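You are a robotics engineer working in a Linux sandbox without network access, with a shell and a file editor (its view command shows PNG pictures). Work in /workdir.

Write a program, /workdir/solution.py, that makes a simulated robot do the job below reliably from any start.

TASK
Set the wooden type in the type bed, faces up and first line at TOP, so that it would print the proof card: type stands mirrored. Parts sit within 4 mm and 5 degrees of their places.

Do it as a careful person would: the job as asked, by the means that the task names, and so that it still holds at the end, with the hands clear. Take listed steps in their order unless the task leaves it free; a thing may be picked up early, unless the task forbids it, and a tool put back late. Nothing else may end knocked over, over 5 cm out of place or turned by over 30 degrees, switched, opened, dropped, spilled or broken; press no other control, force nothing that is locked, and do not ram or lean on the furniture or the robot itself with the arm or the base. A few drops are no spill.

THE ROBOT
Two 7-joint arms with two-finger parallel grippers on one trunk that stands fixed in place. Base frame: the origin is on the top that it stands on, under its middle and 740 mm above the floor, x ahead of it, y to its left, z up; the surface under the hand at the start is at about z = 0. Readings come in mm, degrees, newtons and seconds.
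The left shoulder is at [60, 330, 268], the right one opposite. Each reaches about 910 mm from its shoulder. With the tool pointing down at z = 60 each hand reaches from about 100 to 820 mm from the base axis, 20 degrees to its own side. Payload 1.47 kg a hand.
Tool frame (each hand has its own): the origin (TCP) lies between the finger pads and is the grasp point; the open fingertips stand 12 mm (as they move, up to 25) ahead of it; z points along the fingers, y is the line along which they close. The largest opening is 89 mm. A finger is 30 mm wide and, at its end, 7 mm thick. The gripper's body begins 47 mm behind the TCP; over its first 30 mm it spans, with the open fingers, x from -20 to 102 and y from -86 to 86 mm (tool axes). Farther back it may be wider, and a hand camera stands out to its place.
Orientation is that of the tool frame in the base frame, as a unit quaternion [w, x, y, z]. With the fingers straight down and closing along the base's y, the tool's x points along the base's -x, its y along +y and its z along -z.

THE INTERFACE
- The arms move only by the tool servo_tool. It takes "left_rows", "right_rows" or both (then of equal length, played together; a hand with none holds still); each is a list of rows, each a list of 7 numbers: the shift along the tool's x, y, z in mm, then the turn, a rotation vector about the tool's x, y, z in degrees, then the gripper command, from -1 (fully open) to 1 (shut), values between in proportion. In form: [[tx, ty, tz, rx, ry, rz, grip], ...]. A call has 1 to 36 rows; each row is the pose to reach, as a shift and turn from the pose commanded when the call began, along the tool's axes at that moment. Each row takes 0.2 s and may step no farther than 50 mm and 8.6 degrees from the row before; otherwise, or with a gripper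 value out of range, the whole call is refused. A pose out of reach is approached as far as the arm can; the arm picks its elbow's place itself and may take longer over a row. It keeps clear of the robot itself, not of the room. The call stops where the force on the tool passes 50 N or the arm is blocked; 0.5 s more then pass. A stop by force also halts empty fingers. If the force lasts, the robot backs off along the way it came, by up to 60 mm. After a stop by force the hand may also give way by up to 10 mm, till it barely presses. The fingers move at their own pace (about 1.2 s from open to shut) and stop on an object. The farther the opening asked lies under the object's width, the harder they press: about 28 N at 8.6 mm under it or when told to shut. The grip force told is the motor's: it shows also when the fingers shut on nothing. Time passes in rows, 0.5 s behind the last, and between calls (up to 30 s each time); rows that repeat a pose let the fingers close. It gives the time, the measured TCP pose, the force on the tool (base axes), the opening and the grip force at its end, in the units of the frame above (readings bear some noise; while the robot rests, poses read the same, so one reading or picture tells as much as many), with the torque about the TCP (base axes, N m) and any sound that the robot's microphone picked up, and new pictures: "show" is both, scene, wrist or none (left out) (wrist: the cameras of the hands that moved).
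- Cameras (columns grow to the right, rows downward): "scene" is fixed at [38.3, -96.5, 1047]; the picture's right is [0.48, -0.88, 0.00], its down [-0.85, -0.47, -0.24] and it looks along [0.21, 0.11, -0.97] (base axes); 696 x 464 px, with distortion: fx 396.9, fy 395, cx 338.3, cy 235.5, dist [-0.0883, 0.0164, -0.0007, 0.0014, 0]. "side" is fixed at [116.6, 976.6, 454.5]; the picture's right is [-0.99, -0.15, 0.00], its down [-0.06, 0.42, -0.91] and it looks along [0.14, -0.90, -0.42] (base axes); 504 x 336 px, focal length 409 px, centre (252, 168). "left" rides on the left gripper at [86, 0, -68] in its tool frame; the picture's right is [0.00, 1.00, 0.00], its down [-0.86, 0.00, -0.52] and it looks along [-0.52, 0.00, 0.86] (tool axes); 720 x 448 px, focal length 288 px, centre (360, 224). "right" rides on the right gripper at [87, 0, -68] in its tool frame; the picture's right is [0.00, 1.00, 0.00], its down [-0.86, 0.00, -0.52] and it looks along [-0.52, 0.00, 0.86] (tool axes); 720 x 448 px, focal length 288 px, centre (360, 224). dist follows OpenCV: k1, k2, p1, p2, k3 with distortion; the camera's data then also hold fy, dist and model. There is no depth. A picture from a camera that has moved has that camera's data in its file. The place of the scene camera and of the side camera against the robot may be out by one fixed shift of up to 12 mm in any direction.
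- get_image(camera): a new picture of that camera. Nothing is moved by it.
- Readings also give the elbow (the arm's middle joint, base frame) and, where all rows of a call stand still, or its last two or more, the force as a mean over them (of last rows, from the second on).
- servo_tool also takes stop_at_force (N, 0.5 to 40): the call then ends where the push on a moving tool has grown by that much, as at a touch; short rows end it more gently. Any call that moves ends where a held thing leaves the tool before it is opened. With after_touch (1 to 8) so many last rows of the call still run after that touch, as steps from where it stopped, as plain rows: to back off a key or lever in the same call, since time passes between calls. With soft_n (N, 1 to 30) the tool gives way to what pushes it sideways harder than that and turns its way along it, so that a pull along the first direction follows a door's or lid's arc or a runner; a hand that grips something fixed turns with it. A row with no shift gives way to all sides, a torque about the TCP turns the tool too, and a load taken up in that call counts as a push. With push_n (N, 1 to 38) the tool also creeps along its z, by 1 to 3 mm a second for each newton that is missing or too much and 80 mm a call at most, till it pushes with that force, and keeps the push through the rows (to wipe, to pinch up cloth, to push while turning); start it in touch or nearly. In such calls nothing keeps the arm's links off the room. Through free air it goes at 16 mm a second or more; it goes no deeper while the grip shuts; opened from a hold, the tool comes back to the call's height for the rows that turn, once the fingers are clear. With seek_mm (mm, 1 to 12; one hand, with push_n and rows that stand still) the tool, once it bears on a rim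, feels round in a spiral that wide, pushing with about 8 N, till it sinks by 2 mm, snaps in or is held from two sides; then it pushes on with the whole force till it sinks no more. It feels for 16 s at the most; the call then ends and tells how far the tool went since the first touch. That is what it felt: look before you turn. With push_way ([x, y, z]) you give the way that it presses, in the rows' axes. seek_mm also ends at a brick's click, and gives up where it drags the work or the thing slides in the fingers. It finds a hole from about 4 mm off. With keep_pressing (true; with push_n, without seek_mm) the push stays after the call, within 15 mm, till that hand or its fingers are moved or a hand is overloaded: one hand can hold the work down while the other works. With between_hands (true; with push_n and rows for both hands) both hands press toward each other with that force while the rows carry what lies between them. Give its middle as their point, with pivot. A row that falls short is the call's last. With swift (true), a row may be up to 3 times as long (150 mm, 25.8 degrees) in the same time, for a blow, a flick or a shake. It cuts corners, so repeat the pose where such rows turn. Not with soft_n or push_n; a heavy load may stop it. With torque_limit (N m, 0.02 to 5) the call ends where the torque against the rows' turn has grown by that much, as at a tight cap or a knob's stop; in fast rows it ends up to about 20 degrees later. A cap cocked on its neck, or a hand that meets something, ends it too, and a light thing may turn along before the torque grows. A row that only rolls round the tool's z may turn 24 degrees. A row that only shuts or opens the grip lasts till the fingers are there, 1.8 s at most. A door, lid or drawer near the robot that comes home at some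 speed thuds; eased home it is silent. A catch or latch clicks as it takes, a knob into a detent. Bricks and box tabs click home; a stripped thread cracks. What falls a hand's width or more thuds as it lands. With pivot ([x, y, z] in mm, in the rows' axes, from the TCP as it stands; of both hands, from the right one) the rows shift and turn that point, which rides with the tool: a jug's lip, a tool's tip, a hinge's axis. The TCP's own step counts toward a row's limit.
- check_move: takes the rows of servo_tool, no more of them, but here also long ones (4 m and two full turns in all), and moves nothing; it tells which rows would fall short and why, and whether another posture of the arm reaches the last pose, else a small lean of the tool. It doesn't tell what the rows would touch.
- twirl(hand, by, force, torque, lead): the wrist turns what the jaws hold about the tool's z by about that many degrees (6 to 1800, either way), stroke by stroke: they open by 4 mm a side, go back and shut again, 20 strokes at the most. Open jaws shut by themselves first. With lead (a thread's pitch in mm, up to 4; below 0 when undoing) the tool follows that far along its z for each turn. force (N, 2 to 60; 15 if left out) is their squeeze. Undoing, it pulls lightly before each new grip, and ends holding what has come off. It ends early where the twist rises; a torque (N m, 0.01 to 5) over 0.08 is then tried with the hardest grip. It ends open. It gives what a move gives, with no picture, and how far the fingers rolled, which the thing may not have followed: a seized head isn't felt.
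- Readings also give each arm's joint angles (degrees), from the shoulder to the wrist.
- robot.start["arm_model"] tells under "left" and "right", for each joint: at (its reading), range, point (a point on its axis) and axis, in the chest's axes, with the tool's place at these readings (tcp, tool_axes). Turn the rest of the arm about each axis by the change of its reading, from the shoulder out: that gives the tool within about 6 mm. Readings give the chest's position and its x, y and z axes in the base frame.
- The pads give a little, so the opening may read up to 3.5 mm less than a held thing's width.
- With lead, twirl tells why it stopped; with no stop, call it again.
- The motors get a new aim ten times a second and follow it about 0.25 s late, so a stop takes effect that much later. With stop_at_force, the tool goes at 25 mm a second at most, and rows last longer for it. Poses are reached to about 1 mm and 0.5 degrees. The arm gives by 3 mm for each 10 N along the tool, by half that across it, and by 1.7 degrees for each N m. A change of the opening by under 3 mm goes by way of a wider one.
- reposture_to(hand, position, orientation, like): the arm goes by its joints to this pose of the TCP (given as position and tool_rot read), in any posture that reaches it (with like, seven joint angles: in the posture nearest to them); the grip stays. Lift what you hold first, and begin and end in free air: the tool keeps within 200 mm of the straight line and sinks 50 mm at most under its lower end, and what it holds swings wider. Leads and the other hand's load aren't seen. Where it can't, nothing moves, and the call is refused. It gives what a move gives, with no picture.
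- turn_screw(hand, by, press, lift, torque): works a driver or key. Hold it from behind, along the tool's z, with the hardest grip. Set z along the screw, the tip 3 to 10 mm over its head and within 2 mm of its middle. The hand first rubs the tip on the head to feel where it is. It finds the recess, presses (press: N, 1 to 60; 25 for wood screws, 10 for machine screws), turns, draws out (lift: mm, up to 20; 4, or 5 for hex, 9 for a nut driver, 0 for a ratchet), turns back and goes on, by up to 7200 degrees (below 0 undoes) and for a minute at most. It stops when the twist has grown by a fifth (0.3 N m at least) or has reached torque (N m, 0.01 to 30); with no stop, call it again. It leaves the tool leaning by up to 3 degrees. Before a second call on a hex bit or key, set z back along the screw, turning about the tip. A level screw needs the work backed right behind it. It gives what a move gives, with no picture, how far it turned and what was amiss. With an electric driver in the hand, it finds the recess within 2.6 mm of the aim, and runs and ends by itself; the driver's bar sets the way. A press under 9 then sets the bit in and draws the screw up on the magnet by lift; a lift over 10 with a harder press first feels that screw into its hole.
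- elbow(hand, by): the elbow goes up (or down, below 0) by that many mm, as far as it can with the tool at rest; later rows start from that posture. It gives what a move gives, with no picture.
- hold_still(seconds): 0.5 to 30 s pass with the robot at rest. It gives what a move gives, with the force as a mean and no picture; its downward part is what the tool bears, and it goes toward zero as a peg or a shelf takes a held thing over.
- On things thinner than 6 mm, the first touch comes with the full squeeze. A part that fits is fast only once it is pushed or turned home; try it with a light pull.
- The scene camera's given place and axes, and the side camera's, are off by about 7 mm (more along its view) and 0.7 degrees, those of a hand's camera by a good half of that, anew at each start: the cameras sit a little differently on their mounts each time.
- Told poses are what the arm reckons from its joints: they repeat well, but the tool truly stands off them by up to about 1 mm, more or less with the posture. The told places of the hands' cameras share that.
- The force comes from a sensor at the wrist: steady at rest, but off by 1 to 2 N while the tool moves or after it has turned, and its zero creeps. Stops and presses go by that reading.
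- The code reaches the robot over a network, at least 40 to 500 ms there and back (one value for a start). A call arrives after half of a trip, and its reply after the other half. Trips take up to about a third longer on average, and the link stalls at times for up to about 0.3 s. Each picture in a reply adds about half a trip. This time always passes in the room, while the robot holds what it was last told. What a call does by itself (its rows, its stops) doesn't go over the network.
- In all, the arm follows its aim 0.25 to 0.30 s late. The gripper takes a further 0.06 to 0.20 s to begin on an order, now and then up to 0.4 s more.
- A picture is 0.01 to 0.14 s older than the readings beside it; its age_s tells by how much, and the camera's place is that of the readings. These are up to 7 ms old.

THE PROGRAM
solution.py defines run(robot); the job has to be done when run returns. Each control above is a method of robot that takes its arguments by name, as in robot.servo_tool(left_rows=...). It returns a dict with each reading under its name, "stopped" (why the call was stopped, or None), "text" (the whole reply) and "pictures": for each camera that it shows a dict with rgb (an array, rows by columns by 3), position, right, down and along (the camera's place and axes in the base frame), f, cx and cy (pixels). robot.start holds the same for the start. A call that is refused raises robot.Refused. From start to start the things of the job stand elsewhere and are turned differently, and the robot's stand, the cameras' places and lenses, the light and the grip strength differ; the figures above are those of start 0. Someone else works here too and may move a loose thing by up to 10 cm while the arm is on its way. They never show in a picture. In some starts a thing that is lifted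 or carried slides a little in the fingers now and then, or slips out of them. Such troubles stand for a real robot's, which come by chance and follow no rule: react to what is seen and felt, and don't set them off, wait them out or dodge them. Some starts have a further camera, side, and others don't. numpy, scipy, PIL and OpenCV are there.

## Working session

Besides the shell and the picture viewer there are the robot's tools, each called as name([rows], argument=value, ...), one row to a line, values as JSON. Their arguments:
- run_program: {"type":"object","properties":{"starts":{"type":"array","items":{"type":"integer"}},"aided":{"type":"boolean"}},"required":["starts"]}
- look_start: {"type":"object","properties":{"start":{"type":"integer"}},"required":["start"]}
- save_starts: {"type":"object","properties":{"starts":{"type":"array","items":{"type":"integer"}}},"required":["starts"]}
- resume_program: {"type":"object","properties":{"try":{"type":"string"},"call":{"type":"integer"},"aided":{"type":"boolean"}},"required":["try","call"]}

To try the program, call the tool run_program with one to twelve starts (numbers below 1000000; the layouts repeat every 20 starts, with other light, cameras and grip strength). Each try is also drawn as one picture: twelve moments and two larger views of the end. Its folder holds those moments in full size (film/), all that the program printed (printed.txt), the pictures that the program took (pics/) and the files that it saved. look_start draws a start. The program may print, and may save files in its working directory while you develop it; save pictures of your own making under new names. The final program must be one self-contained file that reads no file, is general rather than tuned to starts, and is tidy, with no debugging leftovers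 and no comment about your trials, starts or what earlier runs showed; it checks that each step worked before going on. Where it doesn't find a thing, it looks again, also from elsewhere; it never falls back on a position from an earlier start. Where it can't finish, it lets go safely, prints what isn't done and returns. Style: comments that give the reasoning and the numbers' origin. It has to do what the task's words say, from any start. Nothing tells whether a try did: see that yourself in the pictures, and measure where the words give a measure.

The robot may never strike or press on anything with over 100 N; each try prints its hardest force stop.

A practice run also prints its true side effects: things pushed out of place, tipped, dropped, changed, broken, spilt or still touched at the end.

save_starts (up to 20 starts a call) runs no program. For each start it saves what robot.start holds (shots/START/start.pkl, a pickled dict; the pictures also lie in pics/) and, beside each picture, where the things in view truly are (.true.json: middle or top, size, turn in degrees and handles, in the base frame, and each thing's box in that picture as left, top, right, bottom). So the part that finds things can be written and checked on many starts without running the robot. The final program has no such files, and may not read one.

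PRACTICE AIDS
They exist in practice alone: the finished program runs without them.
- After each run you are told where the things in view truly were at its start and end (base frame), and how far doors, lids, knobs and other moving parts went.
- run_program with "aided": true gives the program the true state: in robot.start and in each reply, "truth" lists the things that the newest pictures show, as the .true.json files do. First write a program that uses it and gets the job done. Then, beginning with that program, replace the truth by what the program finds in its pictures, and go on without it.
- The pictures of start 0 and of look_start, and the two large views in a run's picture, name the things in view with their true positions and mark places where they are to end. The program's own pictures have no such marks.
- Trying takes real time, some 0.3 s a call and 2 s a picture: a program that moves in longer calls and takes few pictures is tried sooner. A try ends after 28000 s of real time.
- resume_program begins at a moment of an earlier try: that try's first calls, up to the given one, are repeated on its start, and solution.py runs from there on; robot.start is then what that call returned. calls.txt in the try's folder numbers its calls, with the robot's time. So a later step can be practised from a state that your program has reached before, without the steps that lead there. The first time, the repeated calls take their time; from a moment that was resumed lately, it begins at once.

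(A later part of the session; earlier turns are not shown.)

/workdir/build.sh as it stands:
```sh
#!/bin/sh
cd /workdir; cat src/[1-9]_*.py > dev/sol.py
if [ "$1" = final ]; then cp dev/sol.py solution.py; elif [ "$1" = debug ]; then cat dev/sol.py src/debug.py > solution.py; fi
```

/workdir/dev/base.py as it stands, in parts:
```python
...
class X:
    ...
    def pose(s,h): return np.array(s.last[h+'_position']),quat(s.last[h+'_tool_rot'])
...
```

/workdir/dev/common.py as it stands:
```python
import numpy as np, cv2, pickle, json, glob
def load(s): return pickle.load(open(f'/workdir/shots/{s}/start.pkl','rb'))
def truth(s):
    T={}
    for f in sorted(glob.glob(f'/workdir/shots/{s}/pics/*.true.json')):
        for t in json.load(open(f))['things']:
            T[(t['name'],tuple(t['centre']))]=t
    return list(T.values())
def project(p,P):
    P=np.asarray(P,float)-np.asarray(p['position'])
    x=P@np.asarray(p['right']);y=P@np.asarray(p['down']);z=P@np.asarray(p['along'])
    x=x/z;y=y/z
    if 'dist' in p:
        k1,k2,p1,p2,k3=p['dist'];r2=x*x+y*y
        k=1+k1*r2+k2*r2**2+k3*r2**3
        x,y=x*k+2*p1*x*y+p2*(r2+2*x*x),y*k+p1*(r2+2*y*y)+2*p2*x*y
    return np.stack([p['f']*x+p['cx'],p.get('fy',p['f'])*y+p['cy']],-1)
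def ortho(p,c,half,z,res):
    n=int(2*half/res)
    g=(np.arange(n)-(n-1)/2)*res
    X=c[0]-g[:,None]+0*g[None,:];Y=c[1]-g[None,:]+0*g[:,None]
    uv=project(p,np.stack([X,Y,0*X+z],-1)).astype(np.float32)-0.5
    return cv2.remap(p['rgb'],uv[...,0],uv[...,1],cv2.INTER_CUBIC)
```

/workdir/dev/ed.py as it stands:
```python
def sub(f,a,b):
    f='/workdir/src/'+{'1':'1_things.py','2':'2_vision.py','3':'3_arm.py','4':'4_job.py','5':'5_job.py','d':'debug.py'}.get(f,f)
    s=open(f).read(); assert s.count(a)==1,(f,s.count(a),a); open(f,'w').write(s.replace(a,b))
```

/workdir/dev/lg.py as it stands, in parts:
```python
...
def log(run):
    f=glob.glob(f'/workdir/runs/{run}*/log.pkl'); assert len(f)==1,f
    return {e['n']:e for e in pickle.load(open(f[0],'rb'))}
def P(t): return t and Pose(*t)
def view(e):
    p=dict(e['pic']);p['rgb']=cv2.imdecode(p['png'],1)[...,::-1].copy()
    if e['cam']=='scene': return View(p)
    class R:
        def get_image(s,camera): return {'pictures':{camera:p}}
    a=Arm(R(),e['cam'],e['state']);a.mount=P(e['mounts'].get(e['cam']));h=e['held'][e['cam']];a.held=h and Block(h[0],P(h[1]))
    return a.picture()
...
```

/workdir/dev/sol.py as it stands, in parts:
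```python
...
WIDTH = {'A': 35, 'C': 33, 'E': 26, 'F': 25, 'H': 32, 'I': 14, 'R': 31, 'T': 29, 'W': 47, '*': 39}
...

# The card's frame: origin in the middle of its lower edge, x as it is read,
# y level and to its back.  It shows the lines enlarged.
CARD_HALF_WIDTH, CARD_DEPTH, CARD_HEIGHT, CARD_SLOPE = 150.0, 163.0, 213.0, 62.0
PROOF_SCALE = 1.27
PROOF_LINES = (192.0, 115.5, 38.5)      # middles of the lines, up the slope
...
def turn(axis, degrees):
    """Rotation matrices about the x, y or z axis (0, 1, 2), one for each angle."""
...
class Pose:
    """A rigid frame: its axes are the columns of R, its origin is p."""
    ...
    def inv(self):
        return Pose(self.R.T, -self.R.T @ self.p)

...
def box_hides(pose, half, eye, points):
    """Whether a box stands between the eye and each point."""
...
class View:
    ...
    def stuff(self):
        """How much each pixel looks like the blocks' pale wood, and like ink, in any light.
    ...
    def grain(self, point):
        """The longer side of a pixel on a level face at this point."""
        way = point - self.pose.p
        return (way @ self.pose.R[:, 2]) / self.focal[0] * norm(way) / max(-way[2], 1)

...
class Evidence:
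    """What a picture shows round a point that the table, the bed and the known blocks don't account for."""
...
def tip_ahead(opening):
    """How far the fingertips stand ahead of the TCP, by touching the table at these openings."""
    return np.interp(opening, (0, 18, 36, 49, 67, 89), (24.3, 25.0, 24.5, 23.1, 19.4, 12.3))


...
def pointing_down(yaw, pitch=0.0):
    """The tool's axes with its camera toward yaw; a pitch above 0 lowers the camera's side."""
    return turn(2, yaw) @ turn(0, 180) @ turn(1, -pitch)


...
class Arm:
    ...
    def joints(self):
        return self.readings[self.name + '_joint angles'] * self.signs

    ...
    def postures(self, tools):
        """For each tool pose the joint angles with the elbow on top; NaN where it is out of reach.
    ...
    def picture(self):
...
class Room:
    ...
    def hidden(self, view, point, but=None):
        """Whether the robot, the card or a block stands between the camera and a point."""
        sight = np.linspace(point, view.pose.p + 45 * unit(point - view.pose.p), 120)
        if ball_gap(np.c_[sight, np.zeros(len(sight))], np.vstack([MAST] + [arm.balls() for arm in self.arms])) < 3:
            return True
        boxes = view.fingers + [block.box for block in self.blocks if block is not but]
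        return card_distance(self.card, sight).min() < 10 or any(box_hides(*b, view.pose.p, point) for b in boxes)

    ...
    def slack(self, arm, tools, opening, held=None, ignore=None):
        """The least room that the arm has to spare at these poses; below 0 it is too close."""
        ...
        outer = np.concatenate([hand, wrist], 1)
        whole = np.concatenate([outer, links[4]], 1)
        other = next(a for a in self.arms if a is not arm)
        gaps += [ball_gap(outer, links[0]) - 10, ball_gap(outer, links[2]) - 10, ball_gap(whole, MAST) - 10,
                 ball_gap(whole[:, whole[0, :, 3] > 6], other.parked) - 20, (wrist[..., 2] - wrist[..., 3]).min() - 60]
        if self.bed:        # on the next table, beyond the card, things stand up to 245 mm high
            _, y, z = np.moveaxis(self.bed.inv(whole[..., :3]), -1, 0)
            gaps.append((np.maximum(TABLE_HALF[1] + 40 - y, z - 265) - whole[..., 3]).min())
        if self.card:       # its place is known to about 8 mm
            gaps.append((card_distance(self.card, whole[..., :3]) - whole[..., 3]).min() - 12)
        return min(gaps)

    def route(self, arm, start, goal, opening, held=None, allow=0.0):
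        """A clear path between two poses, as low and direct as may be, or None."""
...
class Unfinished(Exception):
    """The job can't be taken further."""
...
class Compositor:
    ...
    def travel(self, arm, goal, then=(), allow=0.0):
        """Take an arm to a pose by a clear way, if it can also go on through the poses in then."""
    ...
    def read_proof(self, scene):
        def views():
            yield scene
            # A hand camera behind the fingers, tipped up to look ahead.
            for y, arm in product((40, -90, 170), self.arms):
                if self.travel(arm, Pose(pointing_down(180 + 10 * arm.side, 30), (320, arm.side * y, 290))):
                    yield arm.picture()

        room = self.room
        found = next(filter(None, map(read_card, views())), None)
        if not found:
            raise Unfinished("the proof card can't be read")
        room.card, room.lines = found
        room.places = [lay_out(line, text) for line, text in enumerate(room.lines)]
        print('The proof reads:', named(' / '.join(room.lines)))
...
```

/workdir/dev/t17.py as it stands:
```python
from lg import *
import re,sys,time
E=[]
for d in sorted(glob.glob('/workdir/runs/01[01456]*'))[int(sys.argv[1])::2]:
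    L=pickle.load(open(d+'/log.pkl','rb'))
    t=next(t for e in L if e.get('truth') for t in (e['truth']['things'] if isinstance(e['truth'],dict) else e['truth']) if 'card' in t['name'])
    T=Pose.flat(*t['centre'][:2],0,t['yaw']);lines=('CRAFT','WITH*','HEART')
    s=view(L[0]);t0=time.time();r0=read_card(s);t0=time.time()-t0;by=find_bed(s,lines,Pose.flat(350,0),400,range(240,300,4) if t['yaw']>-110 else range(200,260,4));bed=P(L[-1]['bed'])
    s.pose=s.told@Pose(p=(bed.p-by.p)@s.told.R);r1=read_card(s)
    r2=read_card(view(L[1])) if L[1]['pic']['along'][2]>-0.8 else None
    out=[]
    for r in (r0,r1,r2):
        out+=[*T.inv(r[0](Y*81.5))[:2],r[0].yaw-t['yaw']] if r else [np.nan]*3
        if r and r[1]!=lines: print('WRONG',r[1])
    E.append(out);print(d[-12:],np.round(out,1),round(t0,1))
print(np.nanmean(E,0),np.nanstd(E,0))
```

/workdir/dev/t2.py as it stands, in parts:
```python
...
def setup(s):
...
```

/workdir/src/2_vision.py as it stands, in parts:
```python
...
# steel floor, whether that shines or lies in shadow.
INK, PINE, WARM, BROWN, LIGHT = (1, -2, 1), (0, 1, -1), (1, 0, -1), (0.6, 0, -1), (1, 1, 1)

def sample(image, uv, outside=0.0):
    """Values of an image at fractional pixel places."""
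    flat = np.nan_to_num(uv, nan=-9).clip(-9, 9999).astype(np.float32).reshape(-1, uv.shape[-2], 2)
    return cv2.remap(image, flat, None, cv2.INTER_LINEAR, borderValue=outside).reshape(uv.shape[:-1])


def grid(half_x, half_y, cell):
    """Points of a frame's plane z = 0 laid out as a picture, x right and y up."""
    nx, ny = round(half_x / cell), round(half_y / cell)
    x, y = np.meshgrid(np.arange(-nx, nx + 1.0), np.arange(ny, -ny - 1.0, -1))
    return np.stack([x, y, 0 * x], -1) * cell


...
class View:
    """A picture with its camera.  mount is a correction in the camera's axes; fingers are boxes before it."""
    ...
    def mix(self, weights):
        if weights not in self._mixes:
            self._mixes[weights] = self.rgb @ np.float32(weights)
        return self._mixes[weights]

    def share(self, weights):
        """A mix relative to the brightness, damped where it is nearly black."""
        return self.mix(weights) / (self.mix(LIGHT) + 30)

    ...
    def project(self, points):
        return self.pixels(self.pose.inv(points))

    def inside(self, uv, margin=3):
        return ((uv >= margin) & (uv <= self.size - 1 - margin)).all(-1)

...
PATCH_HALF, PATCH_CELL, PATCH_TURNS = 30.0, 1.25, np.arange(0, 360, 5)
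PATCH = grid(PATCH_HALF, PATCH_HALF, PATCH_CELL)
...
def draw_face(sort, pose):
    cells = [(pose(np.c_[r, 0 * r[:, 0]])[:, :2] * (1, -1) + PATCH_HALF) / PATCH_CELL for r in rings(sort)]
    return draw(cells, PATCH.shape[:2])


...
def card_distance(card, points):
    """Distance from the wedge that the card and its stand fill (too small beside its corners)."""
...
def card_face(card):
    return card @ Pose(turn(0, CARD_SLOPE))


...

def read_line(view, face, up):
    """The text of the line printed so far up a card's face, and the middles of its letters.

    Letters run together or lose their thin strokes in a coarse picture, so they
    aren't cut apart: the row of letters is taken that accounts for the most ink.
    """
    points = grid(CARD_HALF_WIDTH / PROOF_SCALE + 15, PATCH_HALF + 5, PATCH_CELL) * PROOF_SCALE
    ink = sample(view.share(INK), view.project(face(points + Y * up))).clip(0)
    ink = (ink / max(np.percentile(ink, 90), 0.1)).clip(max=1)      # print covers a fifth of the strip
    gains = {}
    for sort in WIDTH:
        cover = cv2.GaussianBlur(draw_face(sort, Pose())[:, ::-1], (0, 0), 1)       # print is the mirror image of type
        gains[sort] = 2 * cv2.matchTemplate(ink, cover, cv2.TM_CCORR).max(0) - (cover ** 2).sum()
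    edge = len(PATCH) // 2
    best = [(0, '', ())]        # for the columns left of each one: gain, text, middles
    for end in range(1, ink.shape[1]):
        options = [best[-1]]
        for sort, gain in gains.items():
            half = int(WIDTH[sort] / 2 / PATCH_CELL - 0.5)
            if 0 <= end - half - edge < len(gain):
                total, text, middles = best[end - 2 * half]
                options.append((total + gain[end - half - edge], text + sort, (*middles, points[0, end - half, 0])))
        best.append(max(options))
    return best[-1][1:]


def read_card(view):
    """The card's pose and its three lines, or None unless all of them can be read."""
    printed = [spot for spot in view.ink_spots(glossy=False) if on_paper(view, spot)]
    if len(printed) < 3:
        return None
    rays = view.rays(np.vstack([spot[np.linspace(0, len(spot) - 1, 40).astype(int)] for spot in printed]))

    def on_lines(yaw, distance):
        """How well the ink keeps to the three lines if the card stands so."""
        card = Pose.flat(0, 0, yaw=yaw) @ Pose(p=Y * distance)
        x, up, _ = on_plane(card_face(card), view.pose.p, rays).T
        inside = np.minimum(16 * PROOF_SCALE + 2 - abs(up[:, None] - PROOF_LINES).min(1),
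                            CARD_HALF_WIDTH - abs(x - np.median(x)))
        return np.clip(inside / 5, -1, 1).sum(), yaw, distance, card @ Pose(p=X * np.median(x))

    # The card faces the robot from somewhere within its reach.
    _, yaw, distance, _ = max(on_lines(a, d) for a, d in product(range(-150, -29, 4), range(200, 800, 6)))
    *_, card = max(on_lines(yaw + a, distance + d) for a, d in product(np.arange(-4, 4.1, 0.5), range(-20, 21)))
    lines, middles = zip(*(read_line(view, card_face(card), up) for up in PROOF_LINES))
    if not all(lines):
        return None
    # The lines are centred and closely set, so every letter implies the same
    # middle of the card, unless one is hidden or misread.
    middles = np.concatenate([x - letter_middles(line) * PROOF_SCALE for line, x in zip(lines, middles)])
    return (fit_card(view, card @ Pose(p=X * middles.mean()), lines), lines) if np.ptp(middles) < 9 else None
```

```bash
cd /workdir/dev; cat > /tmp/e.py <<'E'
import sys; sys.path.insert(0,'/workdir/dev')
from ed import sub
s=open('/workdir/src/2_vision.py').read()
i=s.index('def read_line(');j=s.index('def read_card(view):')
s=s[:i]+'''def read_line(view, face, up):
    """The text of the line printed so far up a card's face, and the middles of its letters.

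    Letters run together or fall apart in a coarse picture, so they aren't cut out:
    the closely set row of letters is taken that accounts for the most ink.
    """
    points = grid(CARD_HALF_WIDTH / PROOF_SCALE + 15, PATCH_HALF + 5, PATCH_CELL) * PROOF_SCALE
    uv = view.project(face(points + Y * up))
    # Thin strokes lose their colour but stay dark, so ink is what is darker than the paper and near something red.
    green, red = sample(view.mix(GREEN), uv), np.float32(sample(view.share(INK), uv) > 0.1)
    ink = (0.9 - green / (cv2.dilate(green, np.ones((35, 35))) + 1)).clip(0) * cv2.dilate(red, np.ones((11, 11)))
    ink /= max(np.percentile(ink, 90), 0.1)
    gains = {}
    for sort in WIDTH:
        cover = cv2.GaussianBlur(draw_face(sort, Pose())[:, ::-1], (0, 0), 0.8)     # print is the mirror image of type
        area = (cover ** 2).sum()
        # Each letter has its price, or a row of I's would do for any other.
        gains[sort] = cv2.matchTemplate(ink, cover, cv2.TM_CCORR).max(0) ** 2 / area - 0.2 * area - 30
    edge = len(PATCH) // 2
    best = [(0, '', ())] * ink.shape[1]         # gain, text and middles of the best row that ends at each column
    for column, sort in product(range(edge, len(best) - edge), WIDTH):
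        half = round(WIDTH[sort] / 2 / PATCH_CELL)
        gain, text, middles = max(best[column - half - 2:column - half + 2])
        longer = gain + gains[sort][column - edge], text + sort, (*middles, points[0, column, 0])
        best[column + half] = max(best[column + half], longer)
    return max(best)[1:]


'''+s[j:]
open('/workdir/src/2_vision.py','w').write(s)
sub('2',"INK, PINE, WARM, BROWN, LIGHT = (1, -2, 1), (0, 1, -1), (1, 0, -1), (0.6, 0, -1), (1, 1, 1)","INK, PINE, WARM, BROWN = (1, -2, 1), (0, 1, -1), (1, 0, -1), (0.6, 0, -1)\nLIGHT, GREEN = (1, 1, 1), (0, 1, 0)")
sub('2',"return card @ Pose(turn(0, CARD_SLOPE))","return card @ Pose(turn(0, CARD_SLOPE), Y * CARD_LIP)")
sub('1',"""# The card's frame: origin in the middle of its lower edge, x as it is read,
# y level and to its back.  It shows the lines enlarged.
CARD_HALF_WIDTH, CARD_DEPTH, CARD_HEIGHT, CARD_SLOPE = 150.0, 163.0, 213.0, 62.0
""","""# The card's frame: origin in the middle of its stand's front edge, x as it is
# read, y level and to its back.  It shows the lines enlarged.
CARD_HALF_WIDTH, CARD_DEPTH, CARD_HEIGHT, CARD_SLOPE = 150.0, 163.0, 213.0, 62.0
CARD_LIP = 3.0              # from that edge to the foot of the printed face
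""")
sub('5','''        def views():
            yield scene
            # A hand camera behind the fingers, tipped up to look ahead.
            for y, arm in product((40, -90, 170), self.arms):
                if self.travel(arm, Pose(pointing_down(180 + 10 * arm.side, 30), (320, arm.side * y, 290))):
                    yield arm.picture()

        room = self.room
        found = next(filter(None, map(read_card, views())), None)
        if not found:
            raise Unfinished("the proof card can't be read")
        room.card, room.lines = found
''','''        """Read the card till two pictures agree: from the scene camera, an E's foot is only a pixel high."""
        def views():
            yield scene
            # A hand camera behind the fingers, tipped up to look ahead under them.
            for y, arm in product((40, -90, 170), self.arms):
                if self.travel(arm, Pose(pointing_down(180 + 10 * arm.side, 36), (320, arm.side * y, 310))):
                    yield arm.picture()

        room = self.room
        readings = []
        for card, lines in filter(None, map(read_card, views())):
            if lines in readings:
                break
            readings.append(lines)
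        else:
            raise Unfinished("the proof card can't be read")
        room.card, room.lines = card, lines
''')
sub('4','''        if self.card:       # its place is known to about 8 mm
            gaps.append((card_distance(self.card, whole[..., :3]) - whole[..., 3]).min() - 12)''','''        if self.card:       # the cameras' mounts leave its place uncertain by up to 12 mm
            gaps.append((card_distance(self.card, whole[..., :3]) - whole[..., 3]).min() - 16)''')
E
python /tmp/e.py; cd ..; ./build.sh; cd dev; (python t17.py 0 > /tmp/a0 2>&1 & python t17.py 1 > /tmp/a1 2>&1; wait); cat /tmp/a0 /tmp/a1 | grep -E 'nan|WRONG|^\[|Error|line'; python t2.py
```

```text
/011_start33 [ -2.  -16.2   0.5  -1.2  -3.1   0.5   nan   nan   nan] 0.5
WRONG ('CRAFT', 'WITH*', 'HFART')
WRONG ('CRAFT', 'WITH*', 'HFART')
015_start114 [  9.8 -16.9  -0.   -1.3   4.   -0.    nan   nan   nan] 0.5
016_start121 [ 7.2 -7.8 -0.5 -0.9  1.1 -0.5  nan  nan  nan] 0.5
[-0.17  0.19 -0.14 -0.82  0.13 -0.13 -0.87 -0.38 -0.37] [ 9.62 11.03  0.7   2.26  2.85  0.72  2.76  4.5   0.73]
WRONG ('CRAFT', 'WITH*', 'HFART')
WRONG ('CRAFT', 'WITH*', 'HFART')
WRONG ('IIRAFT', 'WITH*', 'HEART')
[-0.48  0.    0.04 -0.32  0.19  0.09 -0.23  0.15 -0.28] [ 8.3  10.8   0.65  2.69  2.64  0.65  3.21  5.22  0.97]
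0 2s 21 lR(12>12u) lE(22>22u) l*(22>22u) lR(0>0u) rT(30>30u) rA(12>12u)
1 1s 19 rT(22>22u) rT(12>12u) lR(12>12u) lW(22>22u)
2 1s 16 lF~ lC(12>12u)
3 1s 19 l*(12>12u) lH(22>22u) lT(0>0u) rA(12>12u)
4 2s 20 rC(30>30u) lE(0>0u) l*(0>0u) lH(22>22u) lW(12>12u)
5 1s 17 rT(30>30u) lE(12>12u)
6 1s 20 rF~ rH(22>22u) rT(30>30u) lT(12>12u) lR(12>12u) rA(12>12u)
7 2s 19 lT(22>22u) lI(12>12u) lC(30>30u) lT(22>22u)
8 1s 17 lH(0>0u) lW(30>30u)
9 1s 18 rT~ rT(30>30u) rI(22>22u) lR(0>0u)
10 1s 18 rR~ lH(22>22u) rT(12>12u) lW(22>22u)
11 1s 19 l*(22>22u) lH(12>12u) lI(12>12u) rA(12>12u)
12 2s 22 rH(0>0u) lC(12>12u) rT(30>30u) rA(0>0u) l*(22>22u) rH(12>12u) lT(12>12u)
13 1s 18 lH(22>22u) lA(22>22u) lI(12>12u)
14 1s 18 l*(22>22u) lA(22>22u) rA(12>12u)
15 1s 19 rT~ rC(22>22u) rH(0>0u) rT(12>12u) rH(22>22u)
16 1s 16 rC(22>22u)
17 1s 18 rH(12>12u) rE~ rA(12>12u) rT(12>12u)
18 1s 17 rI(22>22u) lF(12>12u)
19 1s 19 l*(0>0u) lH(22>22u) rF(12>12u) rA(22>22u)
```

```bash
cd /workdir/dev; cat > t22.py <<'E'
from t2 import *
import sys
pitch,x0,z0=map(float,sys.argv[1:4])
for s in range(20):
    J=setup(s);R=J.room;card=R.card;R.card=None;R.bed=None;R.blocks=[]
    out=[]
    pts=card_face(card)(grid(110,98,7).reshape(-1,3)+Y*115.5)
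    for y,arm in product((40,-90,170),J.arms):
        t=Pose(pointing_down(180+10*arm.side,pitch),(x0,arm.side*y,z0))
        r=R.route(arm,arm.aim,t,89)
        d=J.robot.start;p0=d['pictures'][arm.name];w,*xyz=load(s)[arm.name+'_tool_rot']
        cam=Pose(Rotation.from_quat([*xyz,w]).as_matrix(),load(s)[arm.name+'_position']).inv@View(p0).told
        v=View(p0);v.pose=t@cam
        fingers=[(t @ Pose(p=(0, side * (89 / 2 + yy), tip_ahead(89) - z)), np.array(half)) for side in (1, -1) for yy, z, half in ((6, 20, (16, 6, 21)), (16, 62, (20, 16, 38)))]
        hid=np.any([box_hides(*b,v.pose.p,pts) for b in fingers],0).mean()
        R.card=card;sl=R.slack(arm,r,89) if r else np.nan;R.card=None
        out.append(f"{'ok' if r else 'NO'} {sl:.0f} in{v.inside(v.project(pts)).mean():.2f} h{hid:.2f}")
        if s==0: print(arm.postures([t]))
    print(s,card.p[:2],round(card.yaw),' | '.join(out))
E
python t22.py 36 320 310
```

```text
[[-65. -27.   0. 137.  37.  65.  90.]]
[[ 65. -27.   0. 137. -37.  65. -90.]]
[[-72.  -3.   0. 114.  37.  69.  84.]]
[[ 72.  -3.   0. 114. -37.  69. -84.]]
[[-54. -54.   0. 154.  36.  67. 105.]]
[[  54.  -54.    0.  154.  -36.   67. -105.]]
0 [544. 210.] -90 ok 149 in1.00 h0.00 | ok 149 in1.00 h0.00 | ok 54 in1.00 h0.00 | ok 54 in1.00 h0.00 | ok 135 in1.00 h0.00 | ok 135 in0.67 h0.00
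1 [518. 135.] -92 ok 149 in1.00 h0.00 | ok 149 in1.00 h0.00 | ok 54 in1.00 h0.00 | ok 54 in1.00 h0.00 | ok 135 in1.00 h0.00 | ok 135 in0.92 h0.00
2 [535. -44.] -91 ok 149 in1.00 h0.00 | ok 149 in1.00 h0.00 | ok 54 in1.00 h0.00 | ok 54 in1.00 h0.00 | ok 135 in1.00 h0.00 | ok 135 in1.00 h0.00
3 [494.  12.] -88 ok 149 in1.00 h0.00 | ok 149 in1.00 h0.00 | ok 54 in1.00 h0.00 | ok 54 in1.00 h0.00 | ok 135 in1.00 h0.00 | ok 135 in1.00 h0.00
4 [514. 163.] -87 ok 149 in1.00 h0.00 | ok 149 in1.00 h0.00 | ok 54 in1.00 h0.00 | ok 54 in1.00 h0.00 | ok 135 in1.00 h0.00 | ok 135 in0.73 h0.00
5 [540.  66.] -87 ok 149 in1.00 h0.00 | ok 149 in1.00 h0.00 | ok 54 in1.00 h0.00 | ok 54 in1.00 h0.00 | ok 135 in1.00 h0.00 | ok 135 in1.00 h0.00
6 [ 522. -115.] -97 ok 149 in1.00 h0.00 | ok 149 in1.00 h0.00 | ok 54 in1.00 h0.00 | ok 54 in1.00 h0.00 | ok 135 in0.92 h0.00 | ok 135 in1.00 h0.00
7 [411.   6.] -130 ok 149 in0.93 h0.00 | ok 59 in0.98 h0.00 | ok 54 in0.97 h0.00 | ok 48 in1.00 h0.00 | ok 135 in0.75 h0.00 | ok 68 in0.94 h0.00
8 [492.   2.] -101 ok 149 in1.00 h0.00 | ok 131 in1.00 h0.00 | ok 54 in1.00 h0.00 | ok 54 in1.00 h0.00 | ok 135 in1.00 h0.00 | ok 135 in1.00 h0.00
9 [ 512. -199.] -90 ok 149 in1.00 h0.00 | ok 149 in1.00 h0.00 | ok 54 in1.00 h0.00 | ok 54 in1.00 h0.00 | ok 135 in0.61 h0.00 | ok 135 in1.00 h0.00
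10 [526. 130.] -89 ok 149 in1.00 h0.00 | ok 149 in1.00 h0.00 | ok 54 in1.00 h0.00 | ok 54 in1.00 h0.00 | ok 135 in1.00 h0.00 | ok 135 in0.94 h0.00
11 [492.  70.] -77 ok 114 in1.00 h0.00 | ok 149 in1.00 h0.00 | ok 54 in1.00 h0.00 | ok 54 in1.00 h0.00 | ok 135 in1.00 h0.00 | ok 135 in0.96 h0.00
12 [ 483. -130.] -84 ok 149 in1.00 h0.00 | ok 149 in1.00 h0.00 | ok 54 in1.00 h0.00 | ok 54 in1.00 h0.00 | ok 135 in0.85 h0.00 | ok 135 in1.00 h0.00
13 [502.  73.] -102 ok 149 in1.00 h0.00 | ok 149 in1.00 h0.00 | ok 54 in1.00 h0.00 | ok 54 in1.00 h0.00 | ok 135 in1.00 h0.00 | ok 135 in1.00 h0.00
14 [520. -22.] -80 ok 149 in1.00 h0.00 | ok 149 in1.00 h0.00 | ok 54 in1.00 h0.00 | ok 54 in1.00 h0.00 | ok 135 in1.00 h0.00 | ok 135 in1.00 h0.00
15 [ 516. -134.] -91 ok 149 in1.00 h0.00 | ok 149 in1.00 h0.00 | ok 54 in1.00 h0.00 | ok 54 in1.00 h0.00 | ok 135 in0.88 h0.00 | ok 135 in1.00 h0.00
16 [543. -57.] -89 ok 149 in1.00 h0.00 | ok 149 in1.00 h0.00 | ok 54 in1.00 h0.00 | ok 54 in1.00 h0.00 | ok 135 in1.00 h0.00 | ok 135 in1.00 h0.00
17 [ 520. -127.] -95 ok 149 in1.00 h0.00 | ok 149 in1.00 h0.00 | ok 54 in1.00 h0.00 | ok 54 in1.00 h0.00 | ok 135 in0.89 h0.00 | ok 135 in1.00 h0.00
18 [533.  67.] -91 ok 149 in1.00 h0.00 | ok 149 in1.00 h0.00 | ok 54 in1.00 h0.00 | ok 54 in1.00 h0.00 | ok 135 in1.00 h0.00 | ok 135 in1.00 h0.00
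19 [478.  25.] -97 ok 149 in1.00 h0.00 | ok 136 in1.00 h0.00 | ok 54 in1.00 h0.00 | ok 54 in1.00 h0.00 | ok 135 in1.00 h0.00 | ok 135 in1.00 h0.00
```

```bash
cd /workdir/dev; for a in "30 320 330" "33 290 330" "33 290 310" "34 270 320"; do echo $a; python t22.py $a | awk -F'|' '{print $1 "|" $2 "|" $3 "|" $4}' | grep -E 'in0|NO|h0\.[0-9]?[1-9]'; done
```

```text
30 320 330
0 [544. 210.] -90 ok 152 in1.00 h0.01 | ok 152 in1.00 h0.00 | ok 68 in1.00 h0.03 | ok 68 in1.00 h0.00 
1 [518. 135.] -92 ok 152 in1.00 h0.00 | ok 152 in1.00 h0.00 | ok 68 in1.00 h0.01 | ok 68 in1.00 h0.00 
5 [540.  66.] -87 ok 152 in1.00 h0.00 | ok 152 in1.00 h0.00 | ok 68 in1.00 h0.01 | ok 68 in1.00 h0.00 
6 [ 522. -115.] -97 ok 152 in1.00 h0.00 | ok 152 in1.00 h0.00 | ok 68 in1.00 h0.00 | ok 68 in1.00 h0.01 
7 [411.   6.] -130 ok 152 in0.97 h0.00 | ok 76 in1.00 h0.00 | ok 68 in1.00 h0.00 | ok 64 in1.00 h0.00 
10 [526. 130.] -89 ok 152 in1.00 h0.00 | ok 152 in1.00 h0.00 | ok 68 in1.00 h0.01 | ok 68 in1.00 h0.00 
15 [ 516. -134.] -91 ok 152 in1.00 h0.00 | ok 152 in1.00 h0.00 | ok 68 in1.00 h0.00 | ok 68 in1.00 h0.01 
17 [ 520. -127.] -95 ok 152 in1.00 h0.00 | ok 152 in1.00 h0.00 | ok 68 in1.00 h0.00 | ok 68 in1.00 h0.01 
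33 290 330
0 [544. 210.] -90 ok 137 in1.00 h0.00 | ok 137 in1.00 h0.00 | ok 30 in1.00 h0.01 | ok 30 in1.00 h0.00 
7 [411.   6.] -130 ok 137 in0.99 h0.00 | ok 81 in1.00 h0.00 | ok 30 in1.00 h0.00 | ok 30 in1.00 h0.00 
33 290 310
0 [544. 210.] -90 ok 132 in1.00 h0.00 | ok 132 in1.00 h0.00 | ok 24 in1.00 h0.04 | ok 24 in1.00 h0.00 
1 [518. 135.] -92 ok 132 in1.00 h0.00 | ok 132 in1.00 h0.00 | ok 24 in1.00 h0.02 | ok 24 in1.00 h0.00 
4 [514. 163.] -87 ok 132 in1.00 h0.00 | ok 132 in1.00 h0.00 | ok 24 in1.00 h0.01 | ok 24 in1.00 h0.00 
6 [ 522. -115.] -97 ok 132 in1.00 h0.00 | ok 132 in1.00 h0.00 | ok 24 in1.00 h0.00 | ok 24 in1.00 h0.02 
9 [ 512. -199.] -90 ok 132 in1.00 h0.00 | ok 132 in1.00 h0.00 | ok 24 in1.00 h0.00 | ok 24 in1.00 h0.02 
10 [526. 130.] -89 ok 132 in1.00 h0.00 | ok 132 in1.00 h0.00 | ok 24 in1.00 h0.02 | ok 24 in1.00 h0.00 
12 [ 483. -130.] -84 ok 132 in1.00 h0.00 | ok 132 in1.00 h0.00 | ok 24 in1.00 h0.00 | ok 24 in1.00 h0.01 
15 [ 516. -134.] -91 ok 132 in1.00 h0.00 | ok 132 in1.00 h0.00 | ok 24 in1.00 h0.00 | ok 24 in1.00 h0.02 
17 [ 520. -127.] -95 ok 132 in1.00 h0.00 | ok 132 in1.00 h0.00 | ok 24 in1.00 h0.00 | ok 24 in1.00 h0.02 
34 270 320
0 [544. 210.] -90 ok 122 in1.00 h0.00 | ok 122 in1.00 h0.00 | ok 17 in1.00 h0.02 | ok 17 in1.00 h0.00 
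10 [526. 130.] -89 ok 122 in1.00 h0.00 | ok 122 in1.00 h0.00 | ok 17 in1.00 h0.01 | ok 17 in1.00 h0.00 
```

```bash
cd /workdir/dev; python - <<'E'
from ed import sub
sub('5',"product((40, -90, 170), self.arms)","product((40, -90, 120), self.arms)")
sub('5',"arm.side, 36), (320, arm.side * y, 310)","arm.side, 33), (300, arm.side * y, 335)")
E
cd ..; ./build.sh; sed -i 's/40,-90,170/40,-90,120/' dev/t22.py; (cd dev; python t22.py 33 300 335 | grep -E '^\[|in0|NO|h0\.[0-9]?[1-9]'); python dev/lint.py dev/sol.py; awk 'length>120{print FILENAME": "FNR": "$0}' src/[1-5]*.py; ls runs/016_start118 runs/016_start118/film | head -40
```

```text
[[-67. -29.   0. 133.  32.  71.  93.]]
[[ 67. -29.   0. 133. -32.  71. -93.]]
[[-76.  -4.   0. 110.  36.  75.  84.]]
[[ 76.  -4.   0. 110. -36.  75. -84.]]
[[-63. -45.   0. 144.  34.  73.  99.]]
[[ 63. -45.   0. 144. -34.  73. -99.]]
7 [411.   6.] -130 ok 147 in0.97 h0.00 | ok 82 in1.00 h0.00 | ok 29 in1.00 h0.00 | ok 29 in1.00 h0.00 | ok 144 in0.95 h0.00 | ok 90 in0.99 h0.00
9 [ 512. -199.] -90 ok 147 in1.00 h0.00 | ok 147 in1.00 h0.00 | ok 29 in1.00 h0.00 | ok 29 in1.00 h0.00 | ok 144 in0.96 h0.00 | ok 144 in1.00 h0.00
unused def run
long 330 121 """Whether the fingers leave a face free, and no less than 24 mm of it: the stem of an H or T looks like an I."""
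long 613 122 self.gain = np.array([((seen - known) ** 2 - (seen - stuff[:, None]) ** 2).sum(0) for stuff in np.eye(2)]) * clear
long 1039 125 """After a stop the commanded pose is only known to 2 mm.  In free air the tool shows it, but for sticking joints."""
long 1213 121 if moved or bare and view.grain(old.pose.p) < max(1.5, old.grain) and not self.hidden(view, old.pose.p, old):
long 1399 123 for up, axis, flip, pitch in product(sides, (1, 0, 2), (1, -1), (0, 12, -12, 22, -22, 30, -30, 37, -37, -45, -53)):
long 1480 123 for group, allow in ((astray, 0), (astray, -2), (wanted, 0), (wanted, -2), (in_the_way, 0), (astray + wanted, -4)):
long 1662 123 tools = (Pose(R, point * (1, 1, 0) + R[:, 0] * back + Z * z) for back, z in ((25, 115), (70, 150), (110, 230)))
long 1853 121 clear = [tools for tools in ways if room.slack(arm, [room.bed @ bed.inv @ t for t in tools], arm.width) > -2]
triple blank []
1945
src/2_vision.py: 110:         """Whether the fingers leave a face free, and no less than 24 mm of it: the stem of an H or T looks like an I."""
src/2_vision.py: 393:         self.gain = np.array([((seen - known) ** 2 - (seen - stuff[:, None]) ** 2).sum(0) for stuff in np.eye(2)]) * clear
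src/3_arm.py: 233:         """After a stop the commanded pose is only known to 2 mm.  In free air the tool shows it, but for sticking joints."""
src/4_job.py: 140:             if moved or bare and view.grain(old.pose.p) < max(1.5, old.grain) and not self.hidden(view, old.pose.p, old):
src/4_job.py: 326:         for up, axis, flip, pitch in product(sides, (1, 0, 2), (1, -1), (0, 12, -12, 22, -22, 30, -30, 37, -37, -45, -53)):
src/4_job.py: 407:         for group, allow in ((astray, 0), (astray, -2), (wanted, 0), (wanted, -2), (in_the_way, 0), (astray + wanted, -4)):
src/5_job.py: 172:             tools = (Pose(R, point * (1, 1, 0) + R[:, 0] * back + Z * z) for back, z in ((25, 115), (70, 150), (110, 230)))
src/5_job.py: 363:             clear = [tools for tools in ways if room.slack(arm, [room.bed @ bed.inv @ t for t in tools], arm.width) > -2]
runs/016_start118:
calls.txt
film
film.png
log.pkl
pics
printed.txt
solution.py
trace.txt

runs/016_start118/film:
00_0s.png
01_49s.png
02_108s.png
03_154s.png
04_218s.png
05_292s.png
06_455s.png
07_635s.png
08_786s.png
09_884s.png
10_1011s.png
11_1068s.png
```

```bash
cd /workdir/dev; python - <<'E'
from ed import sub
sub('2','"""Whether the fingers leave a face free, and no less than 24 mm of it: the stem of an H or T looks like an I."""','"""Whether the fingers leave a face free, at least 24 mm of it: the stem of an H or T looks like an I."""')
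sub('2',"""        self.gain = np.array([((seen - known) ** 2 - (seen - stuff[:, None]) ** 2).sum(0) for stuff in np.eye(2)]) * clear
""","""        self.gain = clear * [((seen - known) ** 2 - (seen - stuff[:, None]) ** 2).sum(0) for stuff in np.eye(2)]
""")
sub('3','''        """After a stop the commanded pose is only known to 2 mm.  In free air the tool shows it, but for sticking joints."""
''','''        """After a stop the commanded pose is only known to 2 mm.  In free air the tool shows it, to 0.3 mm."""
''')
sub('4','''            if moved or bare and view.grain(old.pose.p) < max(1.5, old.grain) and not self.hidden(view, old.pose.p, old):
''','''            sharp = view.grain(old.pose.p) < max(1.5, old.grain)
            if moved or bare and sharp and not self.hidden(view, old.pose.p, old):
''')
sub('4','''        ways = []
        for up, axis, flip, pitch in product(sides, (1, 0, 2), (1, -1), (0, 12, -12, 22, -22, 30, -30, 37, -37, -45, -53)):
''','''        pitches = (0, 12, -12, 22, -22, 30, -30, 37, -37, -45, -53)
        ways = []
        for up, axis, flip, pitch in product(sides, (1, 0, 2), (1, -1), pitches):
''')
sub('4','''        for group, allow in ((astray, 0), (astray, -2), (wanted, 0), (wanted, -2), (in_the_way, 0), (astray + wanted, -4)):
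''','''        for group, allow in ((astray, 0), (astray, -2), (wanted, 0), (wanted, -2),
                             (in_the_way, 0), (astray + wanted, -4)):
''')
sub('4',"# on the next table, beyond the card, things stand up to 245 mm high","# past the table's far edge the arm stays high, over whatever stands on the next one")
sub('5','''            tools = (Pose(R, point * (1, 1, 0) + R[:, 0] * back + Z * z) for back, z in ((25, 115), (70, 150), (110, 230)))
''','''            tools = (Pose(R, point * (1, 1, 0) + R[:, 0] * back + Z * height)
                     for back, height in ((25, 115), (70, 150), (110, 230)))
''')
sub('5','''            clear = [tools for tools in ways if room.slack(arm, [room.bed @ bed.inv @ t for t in tools], arm.width) > -2]
''','''            clear = [tools for tools in ways
                     if room.slack(arm, [room.bed @ bed.inv @ tool for tool in tools], arm.width) > -2]
''')
E
cd ..; ./build.sh debug; python dev/lint.py dev/sol.py; cd dev; python - <<'E'
from lg import *
L=log('016_start118');e=list(L.values())[20];v=view(e)
ev=Evidence(v,np.array([330,0,10.]),42,P(e['bed']),('CRAFT','WITH*','HEART'),[]);print(ev.gain.shape,ev.gain.dtype)
E
tail -5 ../solution.py | cut -c1-80
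```

```text
unused def run
triple blank []
1950
(2, 2401) float64
            T = [t for t in (T['things'] if isinstance(T, dict) else T) if 'bloc
            B = [Block('*' if 'heart' in t['name'] else t['name'].split()[1].upp
            E = [min((norm(o[0]), o[1], p.sort, abs(wrap(b.pose.yaw - J.room.bed
            print('EVAL worst %.1f mm %.1f deg' % (max(e[0] for e in E), max(e[1
        print(f'real {_tm.time() - t:.0f} s; BED', J.room.bed and (round(float(J
```

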